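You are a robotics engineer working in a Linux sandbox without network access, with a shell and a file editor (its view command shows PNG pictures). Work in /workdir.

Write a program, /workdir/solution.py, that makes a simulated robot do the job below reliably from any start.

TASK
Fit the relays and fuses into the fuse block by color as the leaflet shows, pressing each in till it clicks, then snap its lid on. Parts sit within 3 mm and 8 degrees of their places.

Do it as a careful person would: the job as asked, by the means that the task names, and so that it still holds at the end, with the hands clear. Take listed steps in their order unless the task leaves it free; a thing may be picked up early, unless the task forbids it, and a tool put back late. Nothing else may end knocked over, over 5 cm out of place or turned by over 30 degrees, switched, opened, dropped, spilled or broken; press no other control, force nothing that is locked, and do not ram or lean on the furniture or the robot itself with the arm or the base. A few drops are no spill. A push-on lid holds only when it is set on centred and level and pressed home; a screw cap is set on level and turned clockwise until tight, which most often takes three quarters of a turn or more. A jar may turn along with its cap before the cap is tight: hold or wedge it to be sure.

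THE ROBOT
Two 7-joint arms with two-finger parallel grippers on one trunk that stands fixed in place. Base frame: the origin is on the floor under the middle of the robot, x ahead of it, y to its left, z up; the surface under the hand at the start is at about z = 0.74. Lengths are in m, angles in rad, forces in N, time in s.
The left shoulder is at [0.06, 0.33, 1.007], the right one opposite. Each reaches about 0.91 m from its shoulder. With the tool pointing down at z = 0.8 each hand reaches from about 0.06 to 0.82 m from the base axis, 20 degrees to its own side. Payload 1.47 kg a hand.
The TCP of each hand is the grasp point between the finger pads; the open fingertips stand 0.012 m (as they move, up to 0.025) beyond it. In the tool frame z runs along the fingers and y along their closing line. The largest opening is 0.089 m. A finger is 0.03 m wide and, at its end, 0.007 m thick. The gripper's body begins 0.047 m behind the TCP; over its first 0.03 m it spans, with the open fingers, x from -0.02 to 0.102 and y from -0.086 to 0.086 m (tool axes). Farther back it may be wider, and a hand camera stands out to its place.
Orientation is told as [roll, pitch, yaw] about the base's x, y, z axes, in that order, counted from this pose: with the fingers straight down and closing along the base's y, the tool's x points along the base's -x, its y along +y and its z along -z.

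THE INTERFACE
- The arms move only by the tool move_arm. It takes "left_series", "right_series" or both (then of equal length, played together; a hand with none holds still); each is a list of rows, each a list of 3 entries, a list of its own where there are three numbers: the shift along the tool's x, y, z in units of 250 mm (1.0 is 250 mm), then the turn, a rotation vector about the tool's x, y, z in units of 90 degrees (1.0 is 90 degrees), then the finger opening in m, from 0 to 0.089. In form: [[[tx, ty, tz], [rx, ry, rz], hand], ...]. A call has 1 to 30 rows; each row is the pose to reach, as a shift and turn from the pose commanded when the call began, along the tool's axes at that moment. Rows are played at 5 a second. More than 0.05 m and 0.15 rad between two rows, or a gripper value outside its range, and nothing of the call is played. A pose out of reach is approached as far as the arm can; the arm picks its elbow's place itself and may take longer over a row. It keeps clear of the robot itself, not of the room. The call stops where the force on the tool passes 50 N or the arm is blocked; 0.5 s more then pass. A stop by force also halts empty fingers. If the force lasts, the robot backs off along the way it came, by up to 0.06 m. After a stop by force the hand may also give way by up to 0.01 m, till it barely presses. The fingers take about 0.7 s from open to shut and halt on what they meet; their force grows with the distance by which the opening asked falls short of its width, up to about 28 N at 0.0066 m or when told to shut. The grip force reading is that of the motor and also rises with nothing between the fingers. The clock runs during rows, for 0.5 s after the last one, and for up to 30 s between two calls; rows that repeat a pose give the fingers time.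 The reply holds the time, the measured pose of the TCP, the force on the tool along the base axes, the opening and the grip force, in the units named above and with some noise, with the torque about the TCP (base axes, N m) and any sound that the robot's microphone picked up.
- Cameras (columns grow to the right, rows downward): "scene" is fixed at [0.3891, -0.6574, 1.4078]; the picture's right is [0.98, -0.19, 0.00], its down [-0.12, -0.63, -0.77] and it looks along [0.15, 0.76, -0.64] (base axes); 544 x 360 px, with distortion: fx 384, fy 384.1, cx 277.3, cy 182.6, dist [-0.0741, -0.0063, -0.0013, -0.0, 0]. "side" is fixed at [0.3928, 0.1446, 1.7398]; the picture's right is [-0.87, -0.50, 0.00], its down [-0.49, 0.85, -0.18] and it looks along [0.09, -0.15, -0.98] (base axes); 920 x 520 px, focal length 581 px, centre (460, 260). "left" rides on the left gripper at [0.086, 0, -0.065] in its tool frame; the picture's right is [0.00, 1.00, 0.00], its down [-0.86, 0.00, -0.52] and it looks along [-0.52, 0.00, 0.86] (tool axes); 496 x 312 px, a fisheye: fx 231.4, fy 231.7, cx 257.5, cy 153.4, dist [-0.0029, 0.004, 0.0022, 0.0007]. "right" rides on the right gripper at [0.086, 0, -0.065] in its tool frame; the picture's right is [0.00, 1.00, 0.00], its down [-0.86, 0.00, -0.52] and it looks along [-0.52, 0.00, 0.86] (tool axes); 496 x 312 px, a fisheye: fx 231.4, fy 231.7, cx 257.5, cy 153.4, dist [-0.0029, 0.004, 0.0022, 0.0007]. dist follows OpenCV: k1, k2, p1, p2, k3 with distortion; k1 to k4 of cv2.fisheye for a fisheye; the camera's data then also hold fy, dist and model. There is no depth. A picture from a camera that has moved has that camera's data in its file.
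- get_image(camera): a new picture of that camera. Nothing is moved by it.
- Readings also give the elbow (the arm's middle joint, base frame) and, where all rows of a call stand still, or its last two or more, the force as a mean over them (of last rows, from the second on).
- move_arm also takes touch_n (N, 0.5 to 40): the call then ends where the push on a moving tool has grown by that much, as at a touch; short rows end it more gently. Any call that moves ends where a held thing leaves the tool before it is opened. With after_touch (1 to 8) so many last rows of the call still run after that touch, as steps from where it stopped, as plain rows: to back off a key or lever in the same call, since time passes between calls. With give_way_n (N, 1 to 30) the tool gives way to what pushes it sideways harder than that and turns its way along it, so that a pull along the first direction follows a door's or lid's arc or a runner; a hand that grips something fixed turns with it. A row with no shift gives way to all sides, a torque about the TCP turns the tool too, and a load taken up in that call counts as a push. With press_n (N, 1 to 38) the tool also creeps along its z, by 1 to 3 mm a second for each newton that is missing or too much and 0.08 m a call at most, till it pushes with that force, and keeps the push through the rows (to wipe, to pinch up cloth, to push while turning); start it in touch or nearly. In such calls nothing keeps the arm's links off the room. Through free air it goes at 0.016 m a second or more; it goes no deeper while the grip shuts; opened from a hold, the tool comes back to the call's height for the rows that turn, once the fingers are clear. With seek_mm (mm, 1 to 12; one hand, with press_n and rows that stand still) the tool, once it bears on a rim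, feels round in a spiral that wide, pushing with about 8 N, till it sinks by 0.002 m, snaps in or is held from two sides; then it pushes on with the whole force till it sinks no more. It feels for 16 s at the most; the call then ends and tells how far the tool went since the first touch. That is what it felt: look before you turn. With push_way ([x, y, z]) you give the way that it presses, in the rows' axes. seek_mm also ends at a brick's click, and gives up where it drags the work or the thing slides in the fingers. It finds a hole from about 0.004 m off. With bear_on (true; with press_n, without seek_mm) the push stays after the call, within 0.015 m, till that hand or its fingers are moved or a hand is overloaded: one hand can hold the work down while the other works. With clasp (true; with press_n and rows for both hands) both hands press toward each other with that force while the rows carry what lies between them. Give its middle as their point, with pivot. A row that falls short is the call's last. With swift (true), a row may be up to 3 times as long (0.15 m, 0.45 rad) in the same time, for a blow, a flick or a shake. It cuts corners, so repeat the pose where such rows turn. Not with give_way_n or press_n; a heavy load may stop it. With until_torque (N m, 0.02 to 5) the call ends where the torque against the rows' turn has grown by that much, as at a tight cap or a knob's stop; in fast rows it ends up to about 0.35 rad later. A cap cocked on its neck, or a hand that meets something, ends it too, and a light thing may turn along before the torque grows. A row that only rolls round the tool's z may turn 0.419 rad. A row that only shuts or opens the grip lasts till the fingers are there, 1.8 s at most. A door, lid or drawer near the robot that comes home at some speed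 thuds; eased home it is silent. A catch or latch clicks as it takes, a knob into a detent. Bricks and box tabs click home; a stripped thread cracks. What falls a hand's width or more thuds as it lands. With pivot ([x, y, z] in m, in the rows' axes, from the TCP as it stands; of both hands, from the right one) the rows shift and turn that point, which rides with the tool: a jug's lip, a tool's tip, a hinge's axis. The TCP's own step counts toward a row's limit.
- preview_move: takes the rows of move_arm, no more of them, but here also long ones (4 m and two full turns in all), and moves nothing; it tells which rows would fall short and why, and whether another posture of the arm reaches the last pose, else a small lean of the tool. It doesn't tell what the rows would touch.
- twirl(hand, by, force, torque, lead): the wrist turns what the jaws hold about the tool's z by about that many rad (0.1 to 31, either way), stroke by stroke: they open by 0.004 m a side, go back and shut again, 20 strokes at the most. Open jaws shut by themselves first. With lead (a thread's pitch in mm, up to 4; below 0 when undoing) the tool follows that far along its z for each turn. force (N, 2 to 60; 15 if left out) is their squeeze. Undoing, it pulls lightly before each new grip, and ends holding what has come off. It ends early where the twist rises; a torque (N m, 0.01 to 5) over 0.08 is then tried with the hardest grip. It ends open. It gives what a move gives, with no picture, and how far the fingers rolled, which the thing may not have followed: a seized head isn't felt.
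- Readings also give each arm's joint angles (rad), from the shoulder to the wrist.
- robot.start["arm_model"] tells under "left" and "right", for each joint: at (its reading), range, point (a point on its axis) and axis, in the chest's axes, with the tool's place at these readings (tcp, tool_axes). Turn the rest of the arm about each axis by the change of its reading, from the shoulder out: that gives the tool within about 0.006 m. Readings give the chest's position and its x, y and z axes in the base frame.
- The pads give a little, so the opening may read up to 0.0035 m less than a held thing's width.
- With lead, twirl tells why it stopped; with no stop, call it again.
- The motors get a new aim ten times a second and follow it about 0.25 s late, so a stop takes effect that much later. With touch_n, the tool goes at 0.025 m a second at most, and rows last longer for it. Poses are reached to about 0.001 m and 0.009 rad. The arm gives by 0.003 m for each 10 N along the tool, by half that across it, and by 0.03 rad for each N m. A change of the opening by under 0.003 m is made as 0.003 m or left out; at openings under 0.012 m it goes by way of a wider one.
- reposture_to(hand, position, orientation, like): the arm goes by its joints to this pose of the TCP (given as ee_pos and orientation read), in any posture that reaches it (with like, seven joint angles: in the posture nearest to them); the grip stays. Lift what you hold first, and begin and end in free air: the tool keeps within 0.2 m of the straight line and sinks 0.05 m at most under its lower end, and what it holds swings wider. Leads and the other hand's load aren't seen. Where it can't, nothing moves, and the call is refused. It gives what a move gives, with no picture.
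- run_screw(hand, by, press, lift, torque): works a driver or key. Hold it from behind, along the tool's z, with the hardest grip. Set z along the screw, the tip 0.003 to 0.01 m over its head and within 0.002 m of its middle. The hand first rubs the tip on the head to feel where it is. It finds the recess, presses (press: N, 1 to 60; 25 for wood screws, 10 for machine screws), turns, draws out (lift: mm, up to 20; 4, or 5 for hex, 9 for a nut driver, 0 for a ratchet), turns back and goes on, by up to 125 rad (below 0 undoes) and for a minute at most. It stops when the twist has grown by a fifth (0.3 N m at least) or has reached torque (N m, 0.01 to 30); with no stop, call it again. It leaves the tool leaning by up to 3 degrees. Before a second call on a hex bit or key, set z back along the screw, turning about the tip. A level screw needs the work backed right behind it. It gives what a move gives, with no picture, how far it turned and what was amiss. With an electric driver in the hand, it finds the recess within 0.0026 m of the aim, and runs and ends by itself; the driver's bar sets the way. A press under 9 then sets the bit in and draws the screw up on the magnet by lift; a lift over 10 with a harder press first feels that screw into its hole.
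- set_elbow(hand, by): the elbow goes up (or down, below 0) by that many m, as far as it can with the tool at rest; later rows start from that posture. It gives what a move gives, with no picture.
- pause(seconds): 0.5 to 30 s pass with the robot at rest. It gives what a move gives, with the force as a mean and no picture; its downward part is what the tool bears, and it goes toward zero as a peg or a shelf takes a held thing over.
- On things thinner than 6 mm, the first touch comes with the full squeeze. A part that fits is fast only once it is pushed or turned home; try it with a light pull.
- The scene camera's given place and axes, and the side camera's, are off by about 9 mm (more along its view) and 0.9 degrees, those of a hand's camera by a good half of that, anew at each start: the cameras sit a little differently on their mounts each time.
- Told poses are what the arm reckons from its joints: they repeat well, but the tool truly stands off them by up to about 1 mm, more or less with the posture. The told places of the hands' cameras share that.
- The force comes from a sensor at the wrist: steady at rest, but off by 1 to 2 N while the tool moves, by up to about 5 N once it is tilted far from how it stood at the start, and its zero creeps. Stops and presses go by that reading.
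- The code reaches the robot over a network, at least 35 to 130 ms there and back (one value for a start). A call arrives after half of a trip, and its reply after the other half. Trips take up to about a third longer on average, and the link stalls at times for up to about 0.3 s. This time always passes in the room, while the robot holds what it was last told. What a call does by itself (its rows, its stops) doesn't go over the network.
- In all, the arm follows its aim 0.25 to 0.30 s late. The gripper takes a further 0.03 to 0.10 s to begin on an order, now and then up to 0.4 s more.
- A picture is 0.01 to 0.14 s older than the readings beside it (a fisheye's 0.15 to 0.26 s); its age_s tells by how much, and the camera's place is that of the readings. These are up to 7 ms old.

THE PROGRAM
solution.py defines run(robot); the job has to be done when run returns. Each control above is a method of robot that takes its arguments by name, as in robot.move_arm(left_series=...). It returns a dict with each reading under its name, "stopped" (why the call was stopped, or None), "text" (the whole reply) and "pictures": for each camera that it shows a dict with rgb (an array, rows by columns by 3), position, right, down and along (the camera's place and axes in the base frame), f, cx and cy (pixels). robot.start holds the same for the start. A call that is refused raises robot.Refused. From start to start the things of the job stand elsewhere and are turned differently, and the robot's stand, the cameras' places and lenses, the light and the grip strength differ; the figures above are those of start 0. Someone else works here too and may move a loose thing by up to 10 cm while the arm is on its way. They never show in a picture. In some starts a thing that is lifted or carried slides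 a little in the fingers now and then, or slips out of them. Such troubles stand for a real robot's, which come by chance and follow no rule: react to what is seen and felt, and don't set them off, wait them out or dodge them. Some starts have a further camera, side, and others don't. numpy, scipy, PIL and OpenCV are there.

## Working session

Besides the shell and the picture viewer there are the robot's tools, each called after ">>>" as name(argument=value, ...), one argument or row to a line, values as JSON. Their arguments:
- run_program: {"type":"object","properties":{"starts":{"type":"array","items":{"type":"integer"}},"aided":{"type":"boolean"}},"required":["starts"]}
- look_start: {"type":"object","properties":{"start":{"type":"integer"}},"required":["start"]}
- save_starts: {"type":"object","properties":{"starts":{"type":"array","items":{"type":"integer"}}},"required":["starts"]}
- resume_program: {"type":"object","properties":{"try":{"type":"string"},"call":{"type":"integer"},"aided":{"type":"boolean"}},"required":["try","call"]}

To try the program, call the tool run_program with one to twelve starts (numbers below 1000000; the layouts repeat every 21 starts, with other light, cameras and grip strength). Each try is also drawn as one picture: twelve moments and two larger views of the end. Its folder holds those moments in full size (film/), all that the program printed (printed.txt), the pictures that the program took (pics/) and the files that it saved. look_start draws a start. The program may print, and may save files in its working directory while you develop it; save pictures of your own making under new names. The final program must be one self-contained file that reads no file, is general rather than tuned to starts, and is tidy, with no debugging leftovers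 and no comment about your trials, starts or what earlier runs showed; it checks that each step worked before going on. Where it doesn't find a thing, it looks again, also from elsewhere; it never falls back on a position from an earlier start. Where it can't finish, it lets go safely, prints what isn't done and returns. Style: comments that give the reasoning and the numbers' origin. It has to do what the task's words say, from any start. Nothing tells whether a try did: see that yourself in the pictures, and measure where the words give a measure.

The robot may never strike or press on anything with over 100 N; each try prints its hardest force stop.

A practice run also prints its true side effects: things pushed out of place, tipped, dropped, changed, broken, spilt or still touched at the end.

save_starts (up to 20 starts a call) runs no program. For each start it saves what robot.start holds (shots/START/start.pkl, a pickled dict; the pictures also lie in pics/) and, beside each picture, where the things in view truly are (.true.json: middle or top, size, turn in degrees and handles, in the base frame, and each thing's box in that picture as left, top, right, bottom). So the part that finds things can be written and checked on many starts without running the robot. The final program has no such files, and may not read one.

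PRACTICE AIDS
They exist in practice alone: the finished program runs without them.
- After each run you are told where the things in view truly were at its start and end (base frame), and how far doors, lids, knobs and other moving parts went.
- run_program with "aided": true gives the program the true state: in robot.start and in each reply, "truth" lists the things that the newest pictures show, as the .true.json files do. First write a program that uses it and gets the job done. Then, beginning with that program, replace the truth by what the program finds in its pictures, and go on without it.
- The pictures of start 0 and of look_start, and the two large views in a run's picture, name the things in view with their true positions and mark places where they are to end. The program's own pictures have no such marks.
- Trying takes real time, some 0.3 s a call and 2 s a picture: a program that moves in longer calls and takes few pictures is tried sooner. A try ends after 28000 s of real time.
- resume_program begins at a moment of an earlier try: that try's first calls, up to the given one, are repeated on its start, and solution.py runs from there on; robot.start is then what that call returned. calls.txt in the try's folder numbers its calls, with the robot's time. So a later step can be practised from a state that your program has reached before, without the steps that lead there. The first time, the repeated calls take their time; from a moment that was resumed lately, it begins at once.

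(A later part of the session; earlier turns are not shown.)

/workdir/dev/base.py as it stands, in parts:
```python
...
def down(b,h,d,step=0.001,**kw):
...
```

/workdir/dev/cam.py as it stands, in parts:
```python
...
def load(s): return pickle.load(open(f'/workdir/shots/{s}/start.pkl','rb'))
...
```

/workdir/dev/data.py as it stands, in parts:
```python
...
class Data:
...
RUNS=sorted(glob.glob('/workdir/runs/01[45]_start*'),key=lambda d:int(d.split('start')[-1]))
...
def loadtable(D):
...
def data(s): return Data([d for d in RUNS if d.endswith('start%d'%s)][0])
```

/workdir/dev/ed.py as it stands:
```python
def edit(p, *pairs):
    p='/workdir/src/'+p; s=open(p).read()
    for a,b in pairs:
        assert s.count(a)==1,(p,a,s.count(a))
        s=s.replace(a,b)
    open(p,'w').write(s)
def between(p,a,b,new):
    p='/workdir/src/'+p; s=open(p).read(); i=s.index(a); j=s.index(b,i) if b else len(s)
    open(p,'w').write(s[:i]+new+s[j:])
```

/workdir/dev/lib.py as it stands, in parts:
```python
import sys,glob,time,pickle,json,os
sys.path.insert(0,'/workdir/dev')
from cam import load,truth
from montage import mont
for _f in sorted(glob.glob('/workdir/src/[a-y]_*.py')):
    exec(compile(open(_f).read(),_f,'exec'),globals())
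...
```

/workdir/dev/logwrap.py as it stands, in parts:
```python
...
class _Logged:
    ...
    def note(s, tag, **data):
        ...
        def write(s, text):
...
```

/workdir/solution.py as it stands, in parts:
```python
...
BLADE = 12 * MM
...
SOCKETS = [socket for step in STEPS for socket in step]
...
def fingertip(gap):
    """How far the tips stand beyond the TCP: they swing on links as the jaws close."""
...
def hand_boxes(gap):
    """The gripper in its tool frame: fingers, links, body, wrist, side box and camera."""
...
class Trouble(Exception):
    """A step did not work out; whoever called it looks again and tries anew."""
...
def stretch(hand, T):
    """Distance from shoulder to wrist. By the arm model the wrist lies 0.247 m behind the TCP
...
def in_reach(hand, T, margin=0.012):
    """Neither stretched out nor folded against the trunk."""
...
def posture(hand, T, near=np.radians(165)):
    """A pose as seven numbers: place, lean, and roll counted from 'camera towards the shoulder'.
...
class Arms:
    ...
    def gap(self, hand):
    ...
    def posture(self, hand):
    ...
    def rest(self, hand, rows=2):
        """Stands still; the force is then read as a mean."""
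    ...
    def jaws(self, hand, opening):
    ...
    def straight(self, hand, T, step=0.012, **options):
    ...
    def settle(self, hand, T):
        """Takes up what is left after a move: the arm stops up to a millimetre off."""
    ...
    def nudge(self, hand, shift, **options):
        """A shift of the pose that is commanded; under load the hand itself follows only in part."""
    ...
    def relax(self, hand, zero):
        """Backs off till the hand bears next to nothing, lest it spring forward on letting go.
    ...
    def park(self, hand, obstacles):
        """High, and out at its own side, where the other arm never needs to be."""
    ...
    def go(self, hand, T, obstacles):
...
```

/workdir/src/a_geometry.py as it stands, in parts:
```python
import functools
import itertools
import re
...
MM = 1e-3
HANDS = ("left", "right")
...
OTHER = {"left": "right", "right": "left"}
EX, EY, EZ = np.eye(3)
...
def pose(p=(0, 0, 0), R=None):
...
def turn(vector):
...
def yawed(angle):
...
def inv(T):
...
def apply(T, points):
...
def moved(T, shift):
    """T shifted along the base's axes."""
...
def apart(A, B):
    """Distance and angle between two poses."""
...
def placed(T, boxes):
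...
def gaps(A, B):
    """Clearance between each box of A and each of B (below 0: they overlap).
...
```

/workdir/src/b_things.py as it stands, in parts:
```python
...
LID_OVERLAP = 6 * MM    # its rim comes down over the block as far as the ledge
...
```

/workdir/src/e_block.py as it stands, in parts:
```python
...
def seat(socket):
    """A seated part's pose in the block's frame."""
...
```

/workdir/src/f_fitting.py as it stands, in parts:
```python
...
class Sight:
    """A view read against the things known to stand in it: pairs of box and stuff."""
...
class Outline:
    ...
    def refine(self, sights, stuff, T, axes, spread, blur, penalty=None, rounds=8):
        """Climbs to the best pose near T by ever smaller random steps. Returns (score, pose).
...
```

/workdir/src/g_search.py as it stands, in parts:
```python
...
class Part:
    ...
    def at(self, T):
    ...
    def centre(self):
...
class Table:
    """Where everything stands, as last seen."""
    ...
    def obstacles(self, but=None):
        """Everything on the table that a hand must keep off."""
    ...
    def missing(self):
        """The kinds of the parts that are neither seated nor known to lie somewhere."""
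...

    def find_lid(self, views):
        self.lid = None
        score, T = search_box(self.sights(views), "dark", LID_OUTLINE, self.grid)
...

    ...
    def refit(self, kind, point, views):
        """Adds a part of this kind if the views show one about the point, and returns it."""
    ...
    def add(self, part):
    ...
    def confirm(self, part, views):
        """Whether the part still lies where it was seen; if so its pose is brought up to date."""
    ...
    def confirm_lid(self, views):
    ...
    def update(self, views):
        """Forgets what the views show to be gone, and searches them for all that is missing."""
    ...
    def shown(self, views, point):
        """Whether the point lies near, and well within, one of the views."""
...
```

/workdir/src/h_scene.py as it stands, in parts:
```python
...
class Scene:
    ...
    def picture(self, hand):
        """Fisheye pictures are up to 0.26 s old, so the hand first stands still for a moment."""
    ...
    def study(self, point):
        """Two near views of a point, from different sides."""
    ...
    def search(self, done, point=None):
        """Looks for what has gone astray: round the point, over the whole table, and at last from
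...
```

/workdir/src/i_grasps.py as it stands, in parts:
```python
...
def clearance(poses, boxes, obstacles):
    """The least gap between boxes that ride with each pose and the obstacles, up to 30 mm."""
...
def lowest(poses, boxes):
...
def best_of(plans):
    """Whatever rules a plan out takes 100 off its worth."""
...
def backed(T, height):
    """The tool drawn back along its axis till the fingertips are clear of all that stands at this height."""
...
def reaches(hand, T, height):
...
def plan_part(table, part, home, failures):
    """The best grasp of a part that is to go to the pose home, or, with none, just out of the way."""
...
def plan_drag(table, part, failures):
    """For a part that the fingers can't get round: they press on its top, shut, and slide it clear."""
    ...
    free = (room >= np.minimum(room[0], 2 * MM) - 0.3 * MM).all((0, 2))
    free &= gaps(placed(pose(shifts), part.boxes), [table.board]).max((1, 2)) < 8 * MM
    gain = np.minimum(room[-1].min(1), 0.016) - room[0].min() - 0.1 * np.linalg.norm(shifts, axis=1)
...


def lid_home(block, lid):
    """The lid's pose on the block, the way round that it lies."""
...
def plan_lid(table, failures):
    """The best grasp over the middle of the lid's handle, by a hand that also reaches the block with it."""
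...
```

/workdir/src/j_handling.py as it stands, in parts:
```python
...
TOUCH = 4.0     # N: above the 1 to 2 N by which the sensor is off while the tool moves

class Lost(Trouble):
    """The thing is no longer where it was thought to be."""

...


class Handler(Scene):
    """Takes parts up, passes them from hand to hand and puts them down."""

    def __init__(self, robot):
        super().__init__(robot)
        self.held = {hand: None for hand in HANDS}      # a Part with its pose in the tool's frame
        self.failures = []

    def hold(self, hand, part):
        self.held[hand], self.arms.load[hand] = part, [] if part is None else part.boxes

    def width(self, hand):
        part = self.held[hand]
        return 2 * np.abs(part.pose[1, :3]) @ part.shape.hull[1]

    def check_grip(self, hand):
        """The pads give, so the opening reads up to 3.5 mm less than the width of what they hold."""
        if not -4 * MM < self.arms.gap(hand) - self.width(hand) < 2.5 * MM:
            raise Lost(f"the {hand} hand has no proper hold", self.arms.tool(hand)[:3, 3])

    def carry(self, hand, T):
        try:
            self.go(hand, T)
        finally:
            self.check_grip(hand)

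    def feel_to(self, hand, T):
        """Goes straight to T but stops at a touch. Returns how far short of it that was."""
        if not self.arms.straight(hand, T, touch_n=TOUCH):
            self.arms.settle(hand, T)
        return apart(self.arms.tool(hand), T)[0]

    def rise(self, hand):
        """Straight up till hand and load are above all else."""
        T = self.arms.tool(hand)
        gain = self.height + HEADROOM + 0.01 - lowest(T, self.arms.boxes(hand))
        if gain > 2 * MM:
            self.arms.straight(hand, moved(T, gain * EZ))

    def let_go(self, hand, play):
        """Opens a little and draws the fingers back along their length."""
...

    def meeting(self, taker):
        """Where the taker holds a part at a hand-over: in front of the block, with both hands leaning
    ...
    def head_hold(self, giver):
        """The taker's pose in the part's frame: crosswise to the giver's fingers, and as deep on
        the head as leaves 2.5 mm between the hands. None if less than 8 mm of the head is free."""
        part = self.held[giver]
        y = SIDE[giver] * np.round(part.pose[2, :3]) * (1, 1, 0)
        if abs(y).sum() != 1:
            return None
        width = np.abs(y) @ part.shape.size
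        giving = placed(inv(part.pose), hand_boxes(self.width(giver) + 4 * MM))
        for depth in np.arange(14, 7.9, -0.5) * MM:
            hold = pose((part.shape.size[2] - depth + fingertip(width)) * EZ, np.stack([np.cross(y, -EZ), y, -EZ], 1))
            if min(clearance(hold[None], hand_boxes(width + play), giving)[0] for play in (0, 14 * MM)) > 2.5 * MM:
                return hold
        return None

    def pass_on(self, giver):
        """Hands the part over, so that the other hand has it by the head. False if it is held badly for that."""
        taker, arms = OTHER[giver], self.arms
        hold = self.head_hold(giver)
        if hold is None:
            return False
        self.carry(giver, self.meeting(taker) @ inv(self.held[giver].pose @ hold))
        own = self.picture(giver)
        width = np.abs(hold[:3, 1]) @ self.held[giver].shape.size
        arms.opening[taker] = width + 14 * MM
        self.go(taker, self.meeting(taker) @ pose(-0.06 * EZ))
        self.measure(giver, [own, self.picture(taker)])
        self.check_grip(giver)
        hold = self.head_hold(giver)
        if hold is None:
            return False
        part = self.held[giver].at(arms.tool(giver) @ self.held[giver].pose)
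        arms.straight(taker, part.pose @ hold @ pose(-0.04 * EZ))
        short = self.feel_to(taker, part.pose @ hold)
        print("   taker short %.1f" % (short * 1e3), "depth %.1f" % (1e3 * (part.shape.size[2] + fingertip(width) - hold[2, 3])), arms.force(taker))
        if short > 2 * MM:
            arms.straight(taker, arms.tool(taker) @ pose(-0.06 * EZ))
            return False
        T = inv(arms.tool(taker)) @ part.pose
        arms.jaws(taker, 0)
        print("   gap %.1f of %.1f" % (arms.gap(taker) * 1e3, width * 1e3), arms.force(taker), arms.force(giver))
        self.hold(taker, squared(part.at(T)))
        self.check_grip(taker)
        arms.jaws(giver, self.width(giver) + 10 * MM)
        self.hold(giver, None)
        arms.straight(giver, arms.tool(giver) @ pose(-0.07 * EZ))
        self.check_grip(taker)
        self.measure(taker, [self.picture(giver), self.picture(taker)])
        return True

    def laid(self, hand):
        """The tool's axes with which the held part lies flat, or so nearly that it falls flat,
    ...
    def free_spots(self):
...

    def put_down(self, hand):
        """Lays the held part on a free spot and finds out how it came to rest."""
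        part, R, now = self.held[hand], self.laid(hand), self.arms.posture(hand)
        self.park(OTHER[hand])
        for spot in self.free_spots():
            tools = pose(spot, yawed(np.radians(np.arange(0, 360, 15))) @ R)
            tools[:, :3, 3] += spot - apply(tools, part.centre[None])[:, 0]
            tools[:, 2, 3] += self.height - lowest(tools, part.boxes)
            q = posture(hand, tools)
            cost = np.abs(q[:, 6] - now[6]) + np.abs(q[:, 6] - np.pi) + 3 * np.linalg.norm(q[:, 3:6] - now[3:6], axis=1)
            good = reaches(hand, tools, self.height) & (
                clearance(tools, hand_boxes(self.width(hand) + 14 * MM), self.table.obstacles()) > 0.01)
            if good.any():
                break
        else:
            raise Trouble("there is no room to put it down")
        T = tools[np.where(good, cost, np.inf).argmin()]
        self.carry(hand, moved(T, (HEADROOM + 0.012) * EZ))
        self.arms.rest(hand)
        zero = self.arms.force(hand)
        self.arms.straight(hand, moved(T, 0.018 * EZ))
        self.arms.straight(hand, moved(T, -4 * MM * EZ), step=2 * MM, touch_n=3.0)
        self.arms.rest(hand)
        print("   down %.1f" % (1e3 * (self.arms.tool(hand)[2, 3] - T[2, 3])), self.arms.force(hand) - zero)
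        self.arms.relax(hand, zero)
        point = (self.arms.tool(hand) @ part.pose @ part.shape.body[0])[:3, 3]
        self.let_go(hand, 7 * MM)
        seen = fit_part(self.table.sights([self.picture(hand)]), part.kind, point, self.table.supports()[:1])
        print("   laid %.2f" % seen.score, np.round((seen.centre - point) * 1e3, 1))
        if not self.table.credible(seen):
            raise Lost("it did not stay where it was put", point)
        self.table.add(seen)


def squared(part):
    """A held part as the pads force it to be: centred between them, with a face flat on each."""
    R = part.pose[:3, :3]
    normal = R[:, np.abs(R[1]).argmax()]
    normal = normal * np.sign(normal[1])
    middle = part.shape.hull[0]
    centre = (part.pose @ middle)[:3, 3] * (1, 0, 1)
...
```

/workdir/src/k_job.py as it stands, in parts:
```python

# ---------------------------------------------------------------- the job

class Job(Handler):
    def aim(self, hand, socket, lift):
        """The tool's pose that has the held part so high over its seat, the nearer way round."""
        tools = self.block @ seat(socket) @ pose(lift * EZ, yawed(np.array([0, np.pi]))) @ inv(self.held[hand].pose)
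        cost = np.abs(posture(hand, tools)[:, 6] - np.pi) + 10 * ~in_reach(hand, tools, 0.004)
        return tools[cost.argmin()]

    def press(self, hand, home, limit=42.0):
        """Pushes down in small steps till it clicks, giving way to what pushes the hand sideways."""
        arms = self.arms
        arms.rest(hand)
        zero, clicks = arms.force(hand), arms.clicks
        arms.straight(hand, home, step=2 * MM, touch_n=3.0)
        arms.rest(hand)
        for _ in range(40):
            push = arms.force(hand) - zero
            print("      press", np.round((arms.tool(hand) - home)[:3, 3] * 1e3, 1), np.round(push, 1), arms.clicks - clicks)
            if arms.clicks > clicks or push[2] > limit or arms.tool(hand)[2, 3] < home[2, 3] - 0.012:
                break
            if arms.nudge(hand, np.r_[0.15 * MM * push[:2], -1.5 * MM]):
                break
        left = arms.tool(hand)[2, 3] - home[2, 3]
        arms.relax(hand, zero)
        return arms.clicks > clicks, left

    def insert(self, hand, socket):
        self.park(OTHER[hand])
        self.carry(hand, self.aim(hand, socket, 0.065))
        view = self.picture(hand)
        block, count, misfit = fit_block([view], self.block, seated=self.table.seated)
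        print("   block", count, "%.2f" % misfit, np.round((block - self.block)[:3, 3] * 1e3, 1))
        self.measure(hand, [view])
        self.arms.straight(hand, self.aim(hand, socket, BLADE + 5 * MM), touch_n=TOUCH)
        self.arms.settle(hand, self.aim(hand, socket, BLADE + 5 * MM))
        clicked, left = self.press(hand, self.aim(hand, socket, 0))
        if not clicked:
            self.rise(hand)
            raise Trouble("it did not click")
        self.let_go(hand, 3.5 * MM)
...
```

```bash
cd /workdir; python - <<'E'
import sys; sys.path.insert(0,'/workdir/dev')
from ed import *
between('j_handling.py','class Lost','    def meeting','''class Handler(Scene):
    """Takes parts up, passes them from hand to hand and puts them down."""

    def __init__(self, robot):
        super().__init__(robot)
        self.held = {hand: None for hand in HANDS}      # a Part with its pose in the tool's frame
        self.failures = []      # (hand, tool pose) of the holds that came to nothing
        self.astray = None      # the point about which something has to be looked for

    def lost(self, why, point):
        self.astray = point
        return Trouble(why)

    def hold(self, hand, part):
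        self.held[hand], self.arms.load[hand] = part, [] if part is None else part.boxes

    def width(self, hand):
        part = self.held[hand]
        return 2 * np.abs(part.pose[1, :3]) @ part.shape.hull[1]

    def gripping(self, hand):
        """The pads give, so the opening reads up to 3.5 mm less than the width of what they hold."""
        return -4 * MM < self.arms.gap(hand) - self.width(hand) < 2.5 * MM

    def check_grip(self, hand):
        if self.arms.gap(hand) < 3 * MM:
            self.hold(hand, None)
            raise self.lost(f"it slipped out of the {hand} hand", self.arms.tool(hand)[:3, 3])
        if not self.gripping(hand):
            raise Trouble(f"it sits askew in the {hand} hand")

    @contextlib.contextmanager
    def watching(self, hand):
        """A move ends where the held thing leaves the fingers; they then need a moment to shut."""
        try:
            yield
        finally:
            if self.arms.reading["stopped"]:
                self.arms.rest(hand, 3)
            self.check_grip(hand)

    def carry(self, hand, T):
        with self.watching(hand):
            self.go(hand, T)

    def feel_to(self, hand, T):
        """Goes straight to T but stops at a touch. Returns how far short of it that was."""
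        if not self.arms.straight(hand, T, touch_n=TOUCH):
            self.arms.settle(hand, T)
        return apart(self.arms.tool(hand), T)[0]

    def rise(self, hand):
        """Straight up till hand and load are above all else."""
        T = self.arms.tool(hand)
        gain = self.height + HEADROOM + 0.01 - lowest(T, self.arms.boxes(hand))
        if gain > 2 * MM:
            self.arms.straight(hand, moved(T, gain * EZ))

    def let_go(self, hand, play):
        """Opens a little and draws the fingers back along their length."""
        self.arms.jaws(hand, max(self.arms.gap(hand), self.width(hand)) + 2 * play)
        self.hold(hand, None)
        self.arms.straight(hand, backed(self.arms.tool(hand), self.height))

    def hover(self, plan):
        self.park(OTHER[plan.hand])
        self.arms.opening[plan.hand] = plan.opening
        self.go(plan.hand, backed(plan.tool, self.height))
        return self.picture(plan.hand)

    def approach(self, plan):
        """Goes over a part for a last look at it and its neighbours: someone may have moved them."""
        part, table, views = plan.thing, self.table, [self.hover(plan)]
        near = [other for other in table.parts if other is not part and table.shown(views, other.centre)
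                and np.linalg.norm(other.centre - part.centre) < 0.05]
        for other in [part] + near:
            if not table.confirm(other, views):
                table.parts.remove(other)
                raise self.lost(f"the {other.kind} one is not where it was", other.centre)
        table.parts.remove(part)

    def line_up(self, plan):
        """Brings the hand exactly onto the line of its way in. The plan counts as failed till it has worked."""
        self.failures.append((plan.hand, plan.tool))
        self.astray = plan.thing.centre
        self.arms.settle(plan.hand, backed(plan.tool, self.height))

    def take(self, plan):
        hand, arms = plan.hand, self.arms
        self.line_up(plan)
        short = self.feel_to(hand, plan.tool)
        debug("   take", hand, plan.use, "short %.1f" % (short * 1e3), arms.force(hand))
        if short > 2.5 * MM:
            arms.straight(hand, backed(plan.tool, self.height))
            raise Trouble("the fingers met something on their way down")
        if short > 0.6 * MM:
            arms.nudge(hand, -1 * MM * plan.tool[:3, 2])
        self.hold(hand, squared(plan.thing.at(inv(arms.tool(hand)) @ plan.thing.pose)))
        arms.jaws(hand, 0)
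        debug("   gap %.1f of %.1f" % (arms.gap(hand) * 1e3, self.width(hand) * 1e3), arms.force(hand))
        if not self.gripping(hand):
            self.let_go(hand, 3 * MM)
            raise Trouble("the fingers got no proper hold")
        with self.watching(hand):
            self.rise(hand)
        self.failures.pop()
        self.astray = None

    def drag(self, plan):
        hand, arms = plan.hand, self.arms
        self.line_up(plan)
        arms.rest(hand)
        zero = arms.force(hand)
        short = self.feel_to(hand, plan.tool @ pose(4 * MM * EZ))
        debug("   drag", hand, "short %.1f" % (short * 1e3), plan.shift.round(3))
        if short < 8 * MM:
            shares = np.r_[0, 0, np.linspace(0, 1, 12), 1]
            arms.press(hand, 5.0, moved(arms.tool(hand), shares[:, None] * plan.shift))
            arms.relax(hand, zero)
        arms.straight(hand, backed(arms.tool(hand), self.height))
        self.find_again(plan.thing.kind, plan.thing.centre + plan.shift, hand)

    def find_again(self, kind, point, hand):
        """Sees how a part has come to rest: from where the hand is, else from two sides."""
        if not (self.table.refit(kind, point, [self.picture(hand)]) or self.table.refit(kind, point, self.study(point))):
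            raise self.lost("it did not stay where it was put", point)
        self.astray = None

    def measure(self, hand, views):
        """Refits the held part to both cameras' views: it may have slid between the pads."""
        part, tool = self.held[hand], self.arms.tool(hand)
        known = self.table.known()
        for h in HANDS:
            boxes = placed(self.arms.tool(h), hand_boxes(self.arms.gap(h)))
            known += [(b, "dark") for b in boxes[:6]] + [(b, "room") for b in boxes[6:9]]
        sights, spread = [Sight(view, known) for view in views], np.array([2.5 * MM, 0.7 * MM, 2.5 * MM, 0, 0.12, 0])
        T = tool @ part.pose
        for blur, size in ((2.0, 1.0), (1.0, 0.3)):
            score, T = OUTLINES[part.shape].refine(
                sights, part.kind, T, tool[:3, :3], size * spread, blur,
                lambda steps: 0.008 * ((steps / (spread + 1e-9)) ** 2).sum(1))
        seen = squared(part.at(inv(tool) @ T))
        debug("   measure", hand, "%.2f" % score, np.round((inv(tool) @ T - part.pose)[:3, 3] * 1e3, 1), "%.1f deg" % np.degrees(apart(seen.pose, part.pose)[1]))
        if score > 0.2:
            self.hold(hand, seen)

    def inspect(self, hand):
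        """Shows the held part to both cameras."""
        self.park(OTHER[hand])
        self.carry(hand, self.meeting(hand))
        own = self.picture(hand)
        self.go(OTHER[hand], self.meeting(OTHER[hand]) @ pose(-0.07 * EZ))
        self.measure(hand, [own, self.picture(OTHER[hand])])

''')
between('j_handling.py','    def pass_on','    def laid','''    def pass_on(self, giver):
        """Hands the part over, so that the other hand has it by the head."""
        taker, arms = OTHER[giver], self.arms
        hold = self.head_hold(giver)
        self.carry(giver, self.meeting(taker) @ inv(self.held[giver].pose @ hold))
        own = self.picture(giver)
        arms.opening[taker] = np.abs(hold[:3, 1]) @ self.held[giver].shape.size + 14 * MM
        self.go(taker, self.meeting(taker) @ pose(-0.06 * EZ))
        self.check_grip(giver)
        self.measure(giver, [own, self.picture(taker)])
        part = self.held[giver].at(arms.tool(giver) @ self.held[giver].pose)
        T = part.pose @ self.head_hold(giver)
        arms.straight(taker, T @ pose(-0.03 * EZ))
        short = self.feel_to(taker, T)
        debug("   taker short %.1f" % (short * 1e3), "at %.1f" % (1e3 * (inv(part.pose) @ T)[2, 3]), arms.force(taker))
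        if short > 2 * MM:
            self.part_hands(taker)
            raise Trouble("the hands met")
        self.hold(taker, squared(part.at(inv(arms.tool(taker)) @ part.pose)))
        arms.jaws(taker, 0)
        debug("   gap %.1f of %.1f" % (arms.gap(taker) * 1e3, self.width(taker) * 1e3), arms.force(taker), arms.force(giver))
        if not self.gripping(taker):
            self.part_hands(taker)
            raise Trouble("the other hand got no proper hold")
        self.part_hands(giver)
        self.check_grip(taker)
        self.measure(taker, [self.picture(giver), self.picture(taker)])

    def part_hands(self, hand):
        """One hand leaves the part to the other."""
        if self.held[hand] is not None:
            self.arms.jaws(hand, self.width(hand) + 10 * MM)
            self.hold(hand, None)
        self.arms.straight(hand, self.arms.tool(hand) @ pose(-0.07 * EZ))

''')
edit('j_handling.py',
("the head as leaves 2.5 mm between the hands. None if less than 8 mm of the head is free.","the head as leaves 2.5 mm between the hands; that has to be 7 mm at least."),
("""        if abs(y).sum() != 1:
            return None
""",""),
("for depth in np.arange(14, 7.9, -0.5) * MM:","for depth in np.arange(14, 6.9, -0.5) * MM if abs(y).sum() == 1 else ():"),
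("""                return hold
        return None
""","""                return hold
        raise Trouble("too little of its head is free for the other hand")
"""))
between('j_handling.py','    def put_down','def squared','''    def put_down(self, hand):
        """Lays the held part on a free spot and finds out how it came to rest."""
        part, R, arms = self.held[hand], self.laid(hand), self.arms
        self.park(OTHER[hand])
        now = arms.posture(hand)
        for spot in self.free_spots():
            tools = pose(spot, yawed(np.radians(np.arange(0, 360, 15))) @ R)
            tools[:, :3, 3] += spot - apply(tools, part.centre[None])[:, 0]
            tools[:, 2, 3] += self.height - lowest(tools, part.boxes)
            q = posture(hand, tools)
            cost = np.abs(q[:, 6] - now[6]) + np.abs(q[:, 6] - np.pi) + 3 * np.linalg.norm(q[:, 3:6] - now[3:6], axis=1)
            good = reaches(hand, tools, self.height) & (stretch(hand, backed(tools, self.height)) > 0.25) & (
                clearance(tools, hand_boxes(self.width(hand) + 14 * MM), self.table.obstacles()) > 0.01)
            if good.any():
                break
        else:
            raise Trouble("there is no room to put it down")
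        T = tools[np.where(good, cost, np.inf).argmin()]
        self.go(hand, moved(T, (HEADROOM + 0.012) * EZ))
        self.set_down(hand, T)
        point = (arms.tool(hand) @ part.pose @ part.shape.body[0])[:3, 3]
        self.let_go(hand, 7 * MM)
        self.find_again(part.kind, point, hand)

    def set_down(self, hand, T):
        """Lowers the load towards the pose T till it stands. If something else is in the way, it is lifted again."""
        arms = self.arms
        arms.rest(hand)
        zero = arms.force(hand)
        arms.straight(hand, moved(T, 0.012 * EZ), touch_n=TOUCH)
        if arms.tool(hand)[2, 3] > T[2, 3] + 0.015 and arms.gap(hand) > 3 * MM:
            self.table.clutter.append((pose(T[:3, 3]), np.array([0.04, 0.04, 0.03])))
            self.rise(hand)
            raise self.lost("something lies where it was to be put down", T[:3, 3])
        arms.straight(hand, moved(T, -5 * MM * EZ), step=2 * MM, touch_n=3.0)
        arms.rest(hand)
        debug("   down %.1f" % (1e3 * (arms.tool(hand)[2, 3] - T[2, 3])), arms.force(hand) - zero)
        arms.relax(hand, zero)


''')
edit('a_geometry.py',("import functools\n","import contextlib\nimport functools\n"))
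open('/workdir/src/k_job.py','w').write('''

# ---------------------------------------------------------------- the job

def rocking(T, tilt, twist):
    """Poses that twist T to and fro about the upright while its lean goes round twice."""
    phase = np.linspace(0, 2 * np.pi, 11)[1:]
    lean = tilt * np.sin(phase / 2)
    turns = np.stack([lean * np.sin(2 * phase), lean * np.cos(2 * phase), twist * np.sin(phase)], 1)
    return pose(T[:3, 3], turn(turns) @ T[:3, :3])


class Job(Handler):
    """Fills the sockets in the leaflet's order and closes the block."""

    def push_home(self, hand, home, entry, tilt, twist):
        """Presses the load down towards the tool pose home till it clicks; returns whether it did.

        Giving way sideways lets the lead-in centre it. If it stays more than entry over home it stands
        on the rim, and the hand feels round for the hole. A slight tilt or twist makes it catch on the
        collar, so it is rocked as the push grows; 32 N keep the jolt at the end well under 100 N.
        """
        arms = self.arms

        def press(force, poses, **options):
            arms.press(hand, force, poses, **options)
            debug("      press", force, *options, np.round((arms.tool(hand) - home)[:3, 3] * 1e3, 1), arms.force(hand), (arms.reading["stopped"] or "")[24:80])
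            return arms.tool(hand)[2, 3] - home[2, 3]

        arms.rest(hand)
        zero, pivot = arms.force(hand), self.held[hand].pose[:3, 3].tolist()
        arms.sounds.clear()
        for force in (9, 15):
            left = press(force, [arms.tool(hand)] * 7, give_way_n=1.5)
        if left > entry and not arms.clicked():
            arms.relax(hand, zero)
            left = press(15, [arms.tool(hand)] * 3, seek_mm=5)
        for force in (19, 23, 27, 30, 32):
            if not arms.clicked() and -7 * MM < left < entry:
                left = press(force, rocking(arms.tool(hand), tilt, twist), pivot=pivot)
            if not arms.clicked() and -7 * MM < left < entry and force > 20:
                left = press(force, [arms.tool(hand)] * 7, give_way_n=1.5)
        arms.relax(hand, zero)
        return arms.clicked()

    def tamp(self, hand, top):
        """Presses on a point with shut fingers, harder and harder, till something clicks."""
        arms = self.arms
        arms.jaws(hand, 0)
        T = pose(top, arms.tool(hand)[:3, :3]) @ pose(-fingertip(0) * EZ)
        arms.straight(hand, backed(T, self.height))
        zero = arms.force(hand)
        arms.sounds.clear()
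        self.feel_to(hand, T)
        for force in (12, 18, 24, 28, 32):
            if not arms.clicked():
                arms.press(hand, force, [arms.tool(hand)] * 7, give_way_n=2.0)
                debug("      tamp", force, np.round((arms.tool(hand) - T)[:3, 3] * 1e3, 1), arms.force(hand))
        arms.relax(hand, zero)
        arms.straight(hand, backed(T, self.height))
        return arms.clicked()

    def aim(self, hand, socket):
        """The tool's pose that has the held part in its seat, the handier way round."""
        tools = self.blocks[hand] @ seat(socket) @ pose(R=yawed(np.array([0, np.pi]))) @ inv(self.held[hand].pose)
        cost = np.abs(posture(hand, tools)[:, 6] - np.pi) + 10 * ~in_reach(hand, moved(tools, 0.05 * EZ), 0.004)
        return tools[cost.argmin()]

    def insert(self, hand, socket):
        """Seats the part that the hand holds by its head. If the blades don't find their slots,
        it has slid in the fingers: it is looked at again."""
        arms, seated = self.arms, self.blocks[hand] @ seat(socket)
        for attempt in range(3):
            if attempt:
                self.inspect(hand)
            self.park(OTHER[hand])
            home = self.aim(hand, socket)
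            self.carry(hand, moved(home, 0.05 * EZ))
            with self.watching(hand):
                free = self.feel_to(hand, moved(home, (BLADE + 4 * MM) * EZ)) < 3 * MM
            clicked = free and self.push_home(hand, home, 7.5 * MM, 0.025, 0.04)
            left = arms.tool(hand)[2, 3] - home[2, 3]
            if clicked or (free and abs(left) < 6 * MM):
                break
            with self.watching(hand):
                self.rise(hand)
        else:
            raise Trouble("it does not go into its socket")
        head = seated[:3, 3] + self.held[hand].shape.size[2] * EZ
        self.let_go(hand, 3.5 * MM)
        # Let go of, a part that has jammed in the fingers' hold can right itself.
        if not (clicked or self.tamp(hand, head)):
            self.table.add(Part(socket[0], moved(seated, 2 * MM * EZ)))
            raise Trouble("it did not click")
        self.table.seated.append(socket)

    def locate(self, known):
        """Makes sure of a thing's place, and of whatever has gone astray."""
        table, point = self.table, self.astray
        self.astray = None
        if point is not None or not known():
            self.search(lambda: known() and (point is None or table.complete()), point)
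        if not known():
            raise Trouble("it is nowhere to be seen")

    def choose(self, kind, home):
        """What to do next for a part of this kind: take it, or first get it or a neighbour clear."""
        table = self.table
        parts = [part for part in table.parts if part.kind == kind]
        plan = best_of(plan_part(table, part, home, self.failures) for part in parts)
        if plan is None or plan.room < 2 * MM or plan.worth < 1:
            plan = best_of([plan] + [plan_drag(table, part, self.failures) for part in parts])
        return plan or best_of(plan_part(table, other, None, self.failures) for other in table.parts
                               if other.kind != kind and gaps(other.boxes, parts[0].boxes).min() < 0.02)

    def fit(self, socket):
        kind, table = socket[0], self.table
        for _ in range(8):
            self.locate(lambda: any(part.kind == kind for part in table.parts))
            plan = self.choose(kind, self.block @ seat(socket))
            if plan is None:
                raise Trouble("the fingers can't get at it")
            part, hand = plan.thing, plan.hand
            debug(kind, plan.use, hand, "room %.1f worth %.1f" % (plan.room * 1e3, plan.worth), "t", self.arms.reading["t"])
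            if not part.studied and (plan.room < 3 * MM or part.score < 0.5 or abs(part.pose[2, :3]).max() < 0.99):
                table.parts.remove(part)
                (table.refit(part.kind, part.centre, self.study(part.centre)) or part).studied = True
                continue
            self.approach(plan)
            if plan.use == "drag":
                self.drag(plan)
                continue
            self.take(plan)
            if plan.use == "fit":
                return self.insert(hand, socket)
            if plan.use == "pass":
                self.pass_on(hand)
                return self.insert(OTHER[hand], socket)
            self.put_down(hand)
        raise Trouble("it could not be got into a hand by its head")

    def close(self):
        table = self.table
        self.locate(lambda: table.lid is not None)
        plan = plan_lid(table, self.failures)
        if plan is None:
            raise Trouble("the fingers can't get at its handle")
        hand = plan.hand
        debug("lid", hand, "room %.1f worth %.1f" % (plan.room * 1e3, plan.worth), plan.hold.round(3).tolist())
        if not table.confirm_lid([self.hover(plan)]):
            table.lid = None
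            raise self.lost("it is not where it was", plan.thing.centre)
        plan.thing.pose = table.lid
        self.take(plan)
        table.lid = None
        home = lid_home(self.blocks[hand], plan.thing.pose) @ inv(self.held[hand].pose)
        self.carry(hand, moved(home, 0.05 * EZ))
        self.picture(hand)
        with self.watching(hand):
            free = self.feel_to(hand, moved(home, (LID_OVERLAP + 4 * MM) * EZ)) < 3 * MM
        if not (free and self.push_home(hand, home, 4.5 * MM, 0.01, 0.015)):
            raise Trouble("it did not snap on")
        self.let_go(hand, 5 * MM)

    def recover(self):
        """Gets both hands clear and empty."""
        for hand in HANDS:
            if self.held[hand] is not None and self.arms.gap(hand) < 3 * MM:
                self.hold(hand, None)
                self.astray = self.arms.tool(hand)[:3, 3]
            self.rise(hand)
        for hand in HANDS:
            if self.held[hand] is not None and self.held[hand].kind != "lid":
                self.put_down(hand)

    def persist(self, name, step, tries):
        """Tries a step till it works; returns whether it did."""
        for _ in range(tries):
            try:
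                self.recover()
                step()
                return True
            except Trouble as trouble:
                print(f"{name}: {trouble}")
                debug("TROUBLE", name, trouble)
        return False


def run(robot):
    job = Job(robot)
    if job.persist("looking round", job.survey, 2):
        finish(job)


def finish(job):
    for socket in SOCKETS:
        if socket not in job.table.seated:
            job.persist(socket[0], lambda: job.fit(socket), 6)
    closed = len(job.table.seated) == len(SOCKETS) and job.persist("lid", job.close, 1)
    debug("RESULT", len(job.table.seated), closed, job.arms.reading["t"])
''')
edit('g_search.py',("""    def find_lid(self""","""    def complete(self):
        return self.lid is not None and not self.missing()

    def find_lid(self"""))
E
cat > dev/hooks.py <<'E'


debug = print
import pickle as _pickle
def _state(job):
    t = job.table
    P = lambda p: p and (p.kind, p.pose, p.score, p.slotted, p.studied)
    return dict(errors={h: e.error for h, e in job.eyes.items()}, woods={h: e.wood for h, e in job.eyes.items()}, block=job.block, blocks=job.blocks,
                table={k: getattr(t, k) for k in ('lid', 'leaflet', 'strips', 'seated', 'clutter', 'board')}, top=np.packbits(t.top), parts=[P(p) for p in t.parts],
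                held={h: P(p) for h, p in job.held.items()}, opening=job.arms.opening, failures=job.failures, astray=job.astray)
def _restore(job, s):
    def P(a):
        if a is None: return None
        p = Part(*a[:4]); p.studied = a[4]; return p
    for h in HANDS: job.eyes[h].error, job.eyes[h].wood = s['errors'][h], s['woods'][h]; job.hold(h, P(s['held'][h]))
    job.block, job.blocks, job.failures, job.astray = s['block'], s['blocks'], s['failures'], s['astray']
    job.arms.opening = dict(s['opening'])
    t = job.table = Table(job.block); t.__dict__.update(s['table']); t.parts = [P(p) for p in s['parts']]
    t.top = np.unpackbits(s['top'])[:t.top.size].reshape(t.top.shape) > 0
def _truth(job, hand, tag):
    part = job.held[hand]
    if part is None or not getattr(job, '_truth', None): return
    tool = job.arms.tool(hand); T = tool @ part.pose
    c = (T @ (pose(0.0275 * EZ) if part.kind == 'lid' else part.shape.hull[0]))[:3, 3]
    tr = [t for t in job._truth if part.kind in t['name'].split() and np.linalg.norm(t['centre'] - c) < .04]
    if tr: print('      ~truth', tag, 'err(tool)', ((c - tr[0]['centre']) @ tool[:3, :3] * 1e3).round(1), 'tilt %.0f vs %s' % (np.degrees(np.arccos(np.clip(T[2, 2], -1, 1))), tr[0]['tilt']), 'yaw', tr[0]['yaw'])
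def _wrap(name, before=None, after=None):
    plain = getattr(Job, name)
    def f(job, *a, **k):
        if before: before(job, *a)
        r = plain(job, *a, **k)
        if after: after(job, *a)
        return r
    setattr(Job, name, f)
def _note(tag):
    return lambda job, *a: job.robot.note(tag, state=_state(job), hand=a[0] if a and isinstance(a[0], str) else None)
def _pic(job, hand):
    job._truth = job.robot.log[-1][2].get('truth')
_wrap('picture', after=_pic)
for _n in ('fit', 'close', 'insert', 'recover'):
    _wrap(_n, before=lambda job, *a, _n=_n: job.table is not None and _note(_n)(job, *a))
def _m0(job, hand, *a): _note('measure')(job, hand); _truth(job, hand, 'before')
_wrap('measure', before=_m0, after=lambda job, hand, *a: _truth(job, hand, 'after '))
def _p0(job, hand, *a):
    job.picture(hand); _truth(job, hand, 'at socket'); _note('push')(job, hand)
_wrap('push_home', before=_p0)
E
cat > dev/build.sh <<'E'
#!/bin/bash
# build.sh [extra files]: the layers, the hooks, the extras, then the recorder
cd /workdir; cat src/[a-z]_*.py dev/hooks.py "$@" dev/logwrap.py > solution.py; python -c "import ast;ast.parse(open('solution.py').read())"; python -m pyflakes solution.py 2>/dev/null | head
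E
sed -i "s#^for _f in sorted#debug=lambda *a:None\nfor _f in sorted#" dev/lib.py
cat > dev/resume.py <<'E'
"""resume.py RUN CALL [body file]: builds a solution that goes on from the state noted at or before CALL"""
import sys,pickle,glob,base64,zlib,os
d=glob.glob('/workdir/runs/'+sys.argv[1])[0]
N=pickle.load(open(d+'/notes.pkl','rb'))
if len(sys.argv)<3:
    print([(i,t) for i,t,_ in N]); sys.exit()
i,tag,blob=[n for n in N if n[0]<=int(sys.argv[2])][-1]; print('state of call',i,tag)
body=open(sys.argv[3]).read() if len(sys.argv)>3 else 'def go_on(job): finish(job)\n'
open('/tmp/resume.py','w').write('''
import base64 as _b, zlib as _z
_BLOB=%r
%s
def run(robot):
    robot.start = dict(robot.start, pictures={h: robot.get_image(camera=h)["pictures"][h] for h in HANDS})
    job = Job(robot); _restore(job, _pickle.loads(_z.decompress(_b.b64decode(_BLOB)))['state']); go_on(job)
'''%(base64.b64encode(zlib.compress(blob)).decode(),body))
os.system('/workdir/dev/build.sh /tmp/resume.py')
E
cat > /tmp/q.py <<'E'
import sys; sys.path.insert(0,'/workdir/dev')
from data import *
for d in RUNS:
    D=Data(d); T=loadtable(D); T.parts=T.found; t0=time.time()
    p=plan_lid(T,[]); 
    print(D.name,'lid',T.lid[:2,3].round(2),p and (p.hand,round(p.worth,1),round(p.room*1e3,1),round(p.opening*1e3),np.degrees(np.arccos(-p.tool[2,2])).round(),p.hold[:3,3].round(3)),round(time.time()-t0,1))
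    for s,k in ((1,'green'),(1,'orange'),(18,'yellow'),(6,'teal'),(13,'white'),(14,'white'),(20,'green')):
        if str(s)==D.name:
            part=[p for p in T.parts if p.kind==k][0]; t0=time.time()
            for p in (plan_part(T,part,D.block,[]),plan_drag(T,part,[])):
                print('    ',k,p and (p.use,p.hand,round(p.worth,1),round(p.room*1e3,1),p.shift),round(time.time()-t0,1))
E
export OMP_NUM_THREADS=1 OPENBLAS_NUM_THREADS=1; python /tmp/q.py
```

```text
1 lid [0.7  0.03] ('left', np.float64(4.4), np.float64(4.0), 26, np.float64(15.0), array([0.   , 0.005, 0.069])) 0.9
     green None 0.6
     green None 0.6
     orange None 0.6
     orange None 0.6
2 lid [ 0.7  -0.02] ('right', np.float64(4.4), np.float64(4.0), 26, np.float64(15.0), array([ 0.   , -0.005,  0.069])) 0.9
4 lid [0.7  0.05] ('left', np.float64(5.2), np.float64(5.3), 26, np.float64(0.0), array([0.   , 0.   , 0.067])) 0.9
5 lid [ 0.67 -0.06] ('right', np.float64(5.2), np.float64(5.3), 26, np.float64(0.0), array([0.   , 0.   , 0.067])) 0.9
6 lid [ 0.7  -0.02] ('right', np.float64(4.4), np.float64(4.0), 26, np.float64(15.0), array([ 0.   , -0.005,  0.069])) 0.9
     teal ('move', 'right', np.float64(0.8), np.float64(1.2), None) 1.1
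     teal None 1.1
7 lid [ 0.73 -0.16] ('right', np.float64(5.2), np.float64(5.3), 26, np.float64(0.0), array([0.   , 0.   , 0.067])) 0.9
8 lid [ 0.74 -0.1 ] ('right', np.float64(4.4), np.float64(4.0), 26, np.float64(15.0), array([ 0.   , -0.005,  0.069])) 0.9
9 lid [ 0.7  -0.02] ('right', np.float64(4.4), np.float64(4.0), 26, np.float64(15.0), array([ 0.   , -0.005,  0.069])) 0.9
13 lid [0.75 0.03] ('left', np.float64(4.1), np.float64(7.0), 79, np.float64(15.0), array([-0.005,  0.   ,  0.064])) 0.9
     white ('move', 'left', np.float64(1.7), np.float64(1.5), None) 1.1
     white ('drag', 'left', np.float64(1.1), np.float64(8.7), array([0.02, 0.  , 0.  ])) 1.1
14 lid [0.75 0.08] ('left', np.float64(4.1), np.float64(7.0), 79, np.float64(15.0), array([-0.005,  0.   ,  0.064])) 0.9
     white ('move', 'left', np.float64(1.6), np.float64(1.6), None) 1.0
     white ('drag', 'left', np.float64(0.6), np.float64(10.5), array([-0.0173, -0.01  ,  0.    ])) 1.0
16 lid [0.76 0.1 ] ('left', np.float64(4.1), np.float64(7.0), 79, np.float64(15.0), array([-0.005,  0.   ,  0.064])) 0.9
17 lid [ 0.7  -0.01] ('left', np.float64(4.4), np.float64(4.0), 26, np.float64(15.0), array([0.   , 0.005, 0.069])) 0.9
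18 lid [0.68 0.09] ('left', np.float64(5.2), np.float64(5.3), 26, np.float64(0.0), array([0.   , 0.   , 0.067])) 0.8
     yellow None 0.6
     yellow None 0.6
19 lid [0.75 0.03] ('left', np.float64(4.1), np.float64(7.0), 79, np.float64(15.0), array([-0.005,  0.   ,  0.064])) 0.9
20 lid [ 0.71 -0.06] ('right', np.float64(5.1), np.float64(5.3), 26, np.float64(0.0), array([0.   , 0.   , 0.067])) 0.9
     green ('move', 'left', np.float64(0.6), np.float64(0.7), None) 1.1
     green ('drag', 'left', np.float64(0.9), np.float64(6.8), array([ 0.0338, -0.0091,  0.    ])) 1.1
```

```bash
cd /workdir; cat > /tmp/q.py <<'E'
import sys; sys.path.insert(0,'/workdir/dev')
from data import *
for s,k in ((1,'green'),(1,'orange'),(18,'yellow')):
    D=data(s); table=T=loadtable(D); T.parts=T.found; part=[p for p in T.parts if p.kind==k][0]
    obstacles=T.obstacles(part); g=gaps(part.boxes,obstacles).min(0)
    print(s,k,(inv(D.block)@part.pose).round(3),[(i,round(x*1e3,1)) for i,x in enumerate(g) if x<.02],len(obstacles),len(T.clutter))
    for i,x in enumerate(g):
        if x<.02: print('   ',i,(inv(D.block)@obstacles[i][0])[:3,3].round(3),obstacles[i][1].round(3))
E
python /tmp/q.py
```

```text
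1 green [[-0.487 -0.209 -0.848 -0.011]
 [-0.873  0.144  0.465  0.132]
 [ 0.025  0.967 -0.253 -0.021]
 [ 0.     0.     0.     1.   ]] [(0, np.float64(19.2)), (1, np.float64(0.7)), (2, np.float64(7.1)), (3, np.float64(-2.1))] 59 5
    0 [-0.002  0.     0.002] [0.044 0.099 0.002]
    1 [ 0.     0.    -0.015] [0.055 0.115 0.015]
    2 [ 0.     0.    -0.007] [0.059 0.119 0.002]
    3 [ 0.     0.    -0.027] [0.011 0.137 0.003]
1 orange [[-0.997  0.057 -0.045  0.074]
 [-0.051 -0.109  0.993  0.092]
 [ 0.052  0.992  0.111 -0.026]
 [ 0.     0.     0.     1.   ]] [(1, np.float64(3.0)), (2, np.float64(9.6)), (4, np.float64(14.7))] 59 5
    1 [ 0.     0.    -0.015] [0.055 0.115 0.015]
    2 [ 0.     0.    -0.007] [0.059 0.119 0.002]
    4 [ 0.161 -0.    -0.012] [0.058 0.118 0.018]
18 yellow [[-0.453  0.17   0.875  0.011]
 [ 0.891  0.067  0.449  0.134]
 [ 0.017  0.983 -0.182 -0.021]
 [ 0.     0.     0.     1.   ]] [(1, np.float64(3.0)), (2, np.float64(7.9)), (3, np.float64(-1.7))] 56 5
    1 [ 0.     0.    -0.015] [0.055 0.115 0.015]
    2 [ 0.     0.    -0.007] [0.059 0.119 0.002]
    3 [ 0.     0.    -0.027] [0.011 0.137 0.003]
```

```bash
cd /workdir; python - <<'E'
import sys; sys.path.insert(0,'/workdir/dev')
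from ed import *
edit('i_grasps.py',("gaps(placed(pose(shifts), part.boxes), [table.board]).max((1, 2)) < 8 * MM","gaps(placed(pose(1.5 * shifts), part.boxes[:1]), [table.board])[:, 0, 0] < 8 * MM"))
E
cat > /tmp/q.py <<'E'
import sys; sys.path.insert(0,'/workdir/dev')
from data import *
for s,k in ((1,'green'),(1,'orange'),(18,'yellow')):
    D=data(s); table=T=loadtable(D); T.parts=T.found; part=[p for p in T.parts if p.kind==k][0]
    p=plan_drag(T,part,[]); print('    ',k,p and (p.use,p.hand,round(p.worth,1),round(p.room*1e3,1),p.shift))
E
python /tmp/q.py; dev/build.sh
```

```text
     green ('drag', 'left', np.float64(0.9), np.float64(4.7), array([-0.0303,  0.0175,  0.    ]))
     orange None
     yellow ('drag', 'left', np.float64(0.8), np.float64(4.7), array([0.0338, 0.0091, 0.    ]))
```

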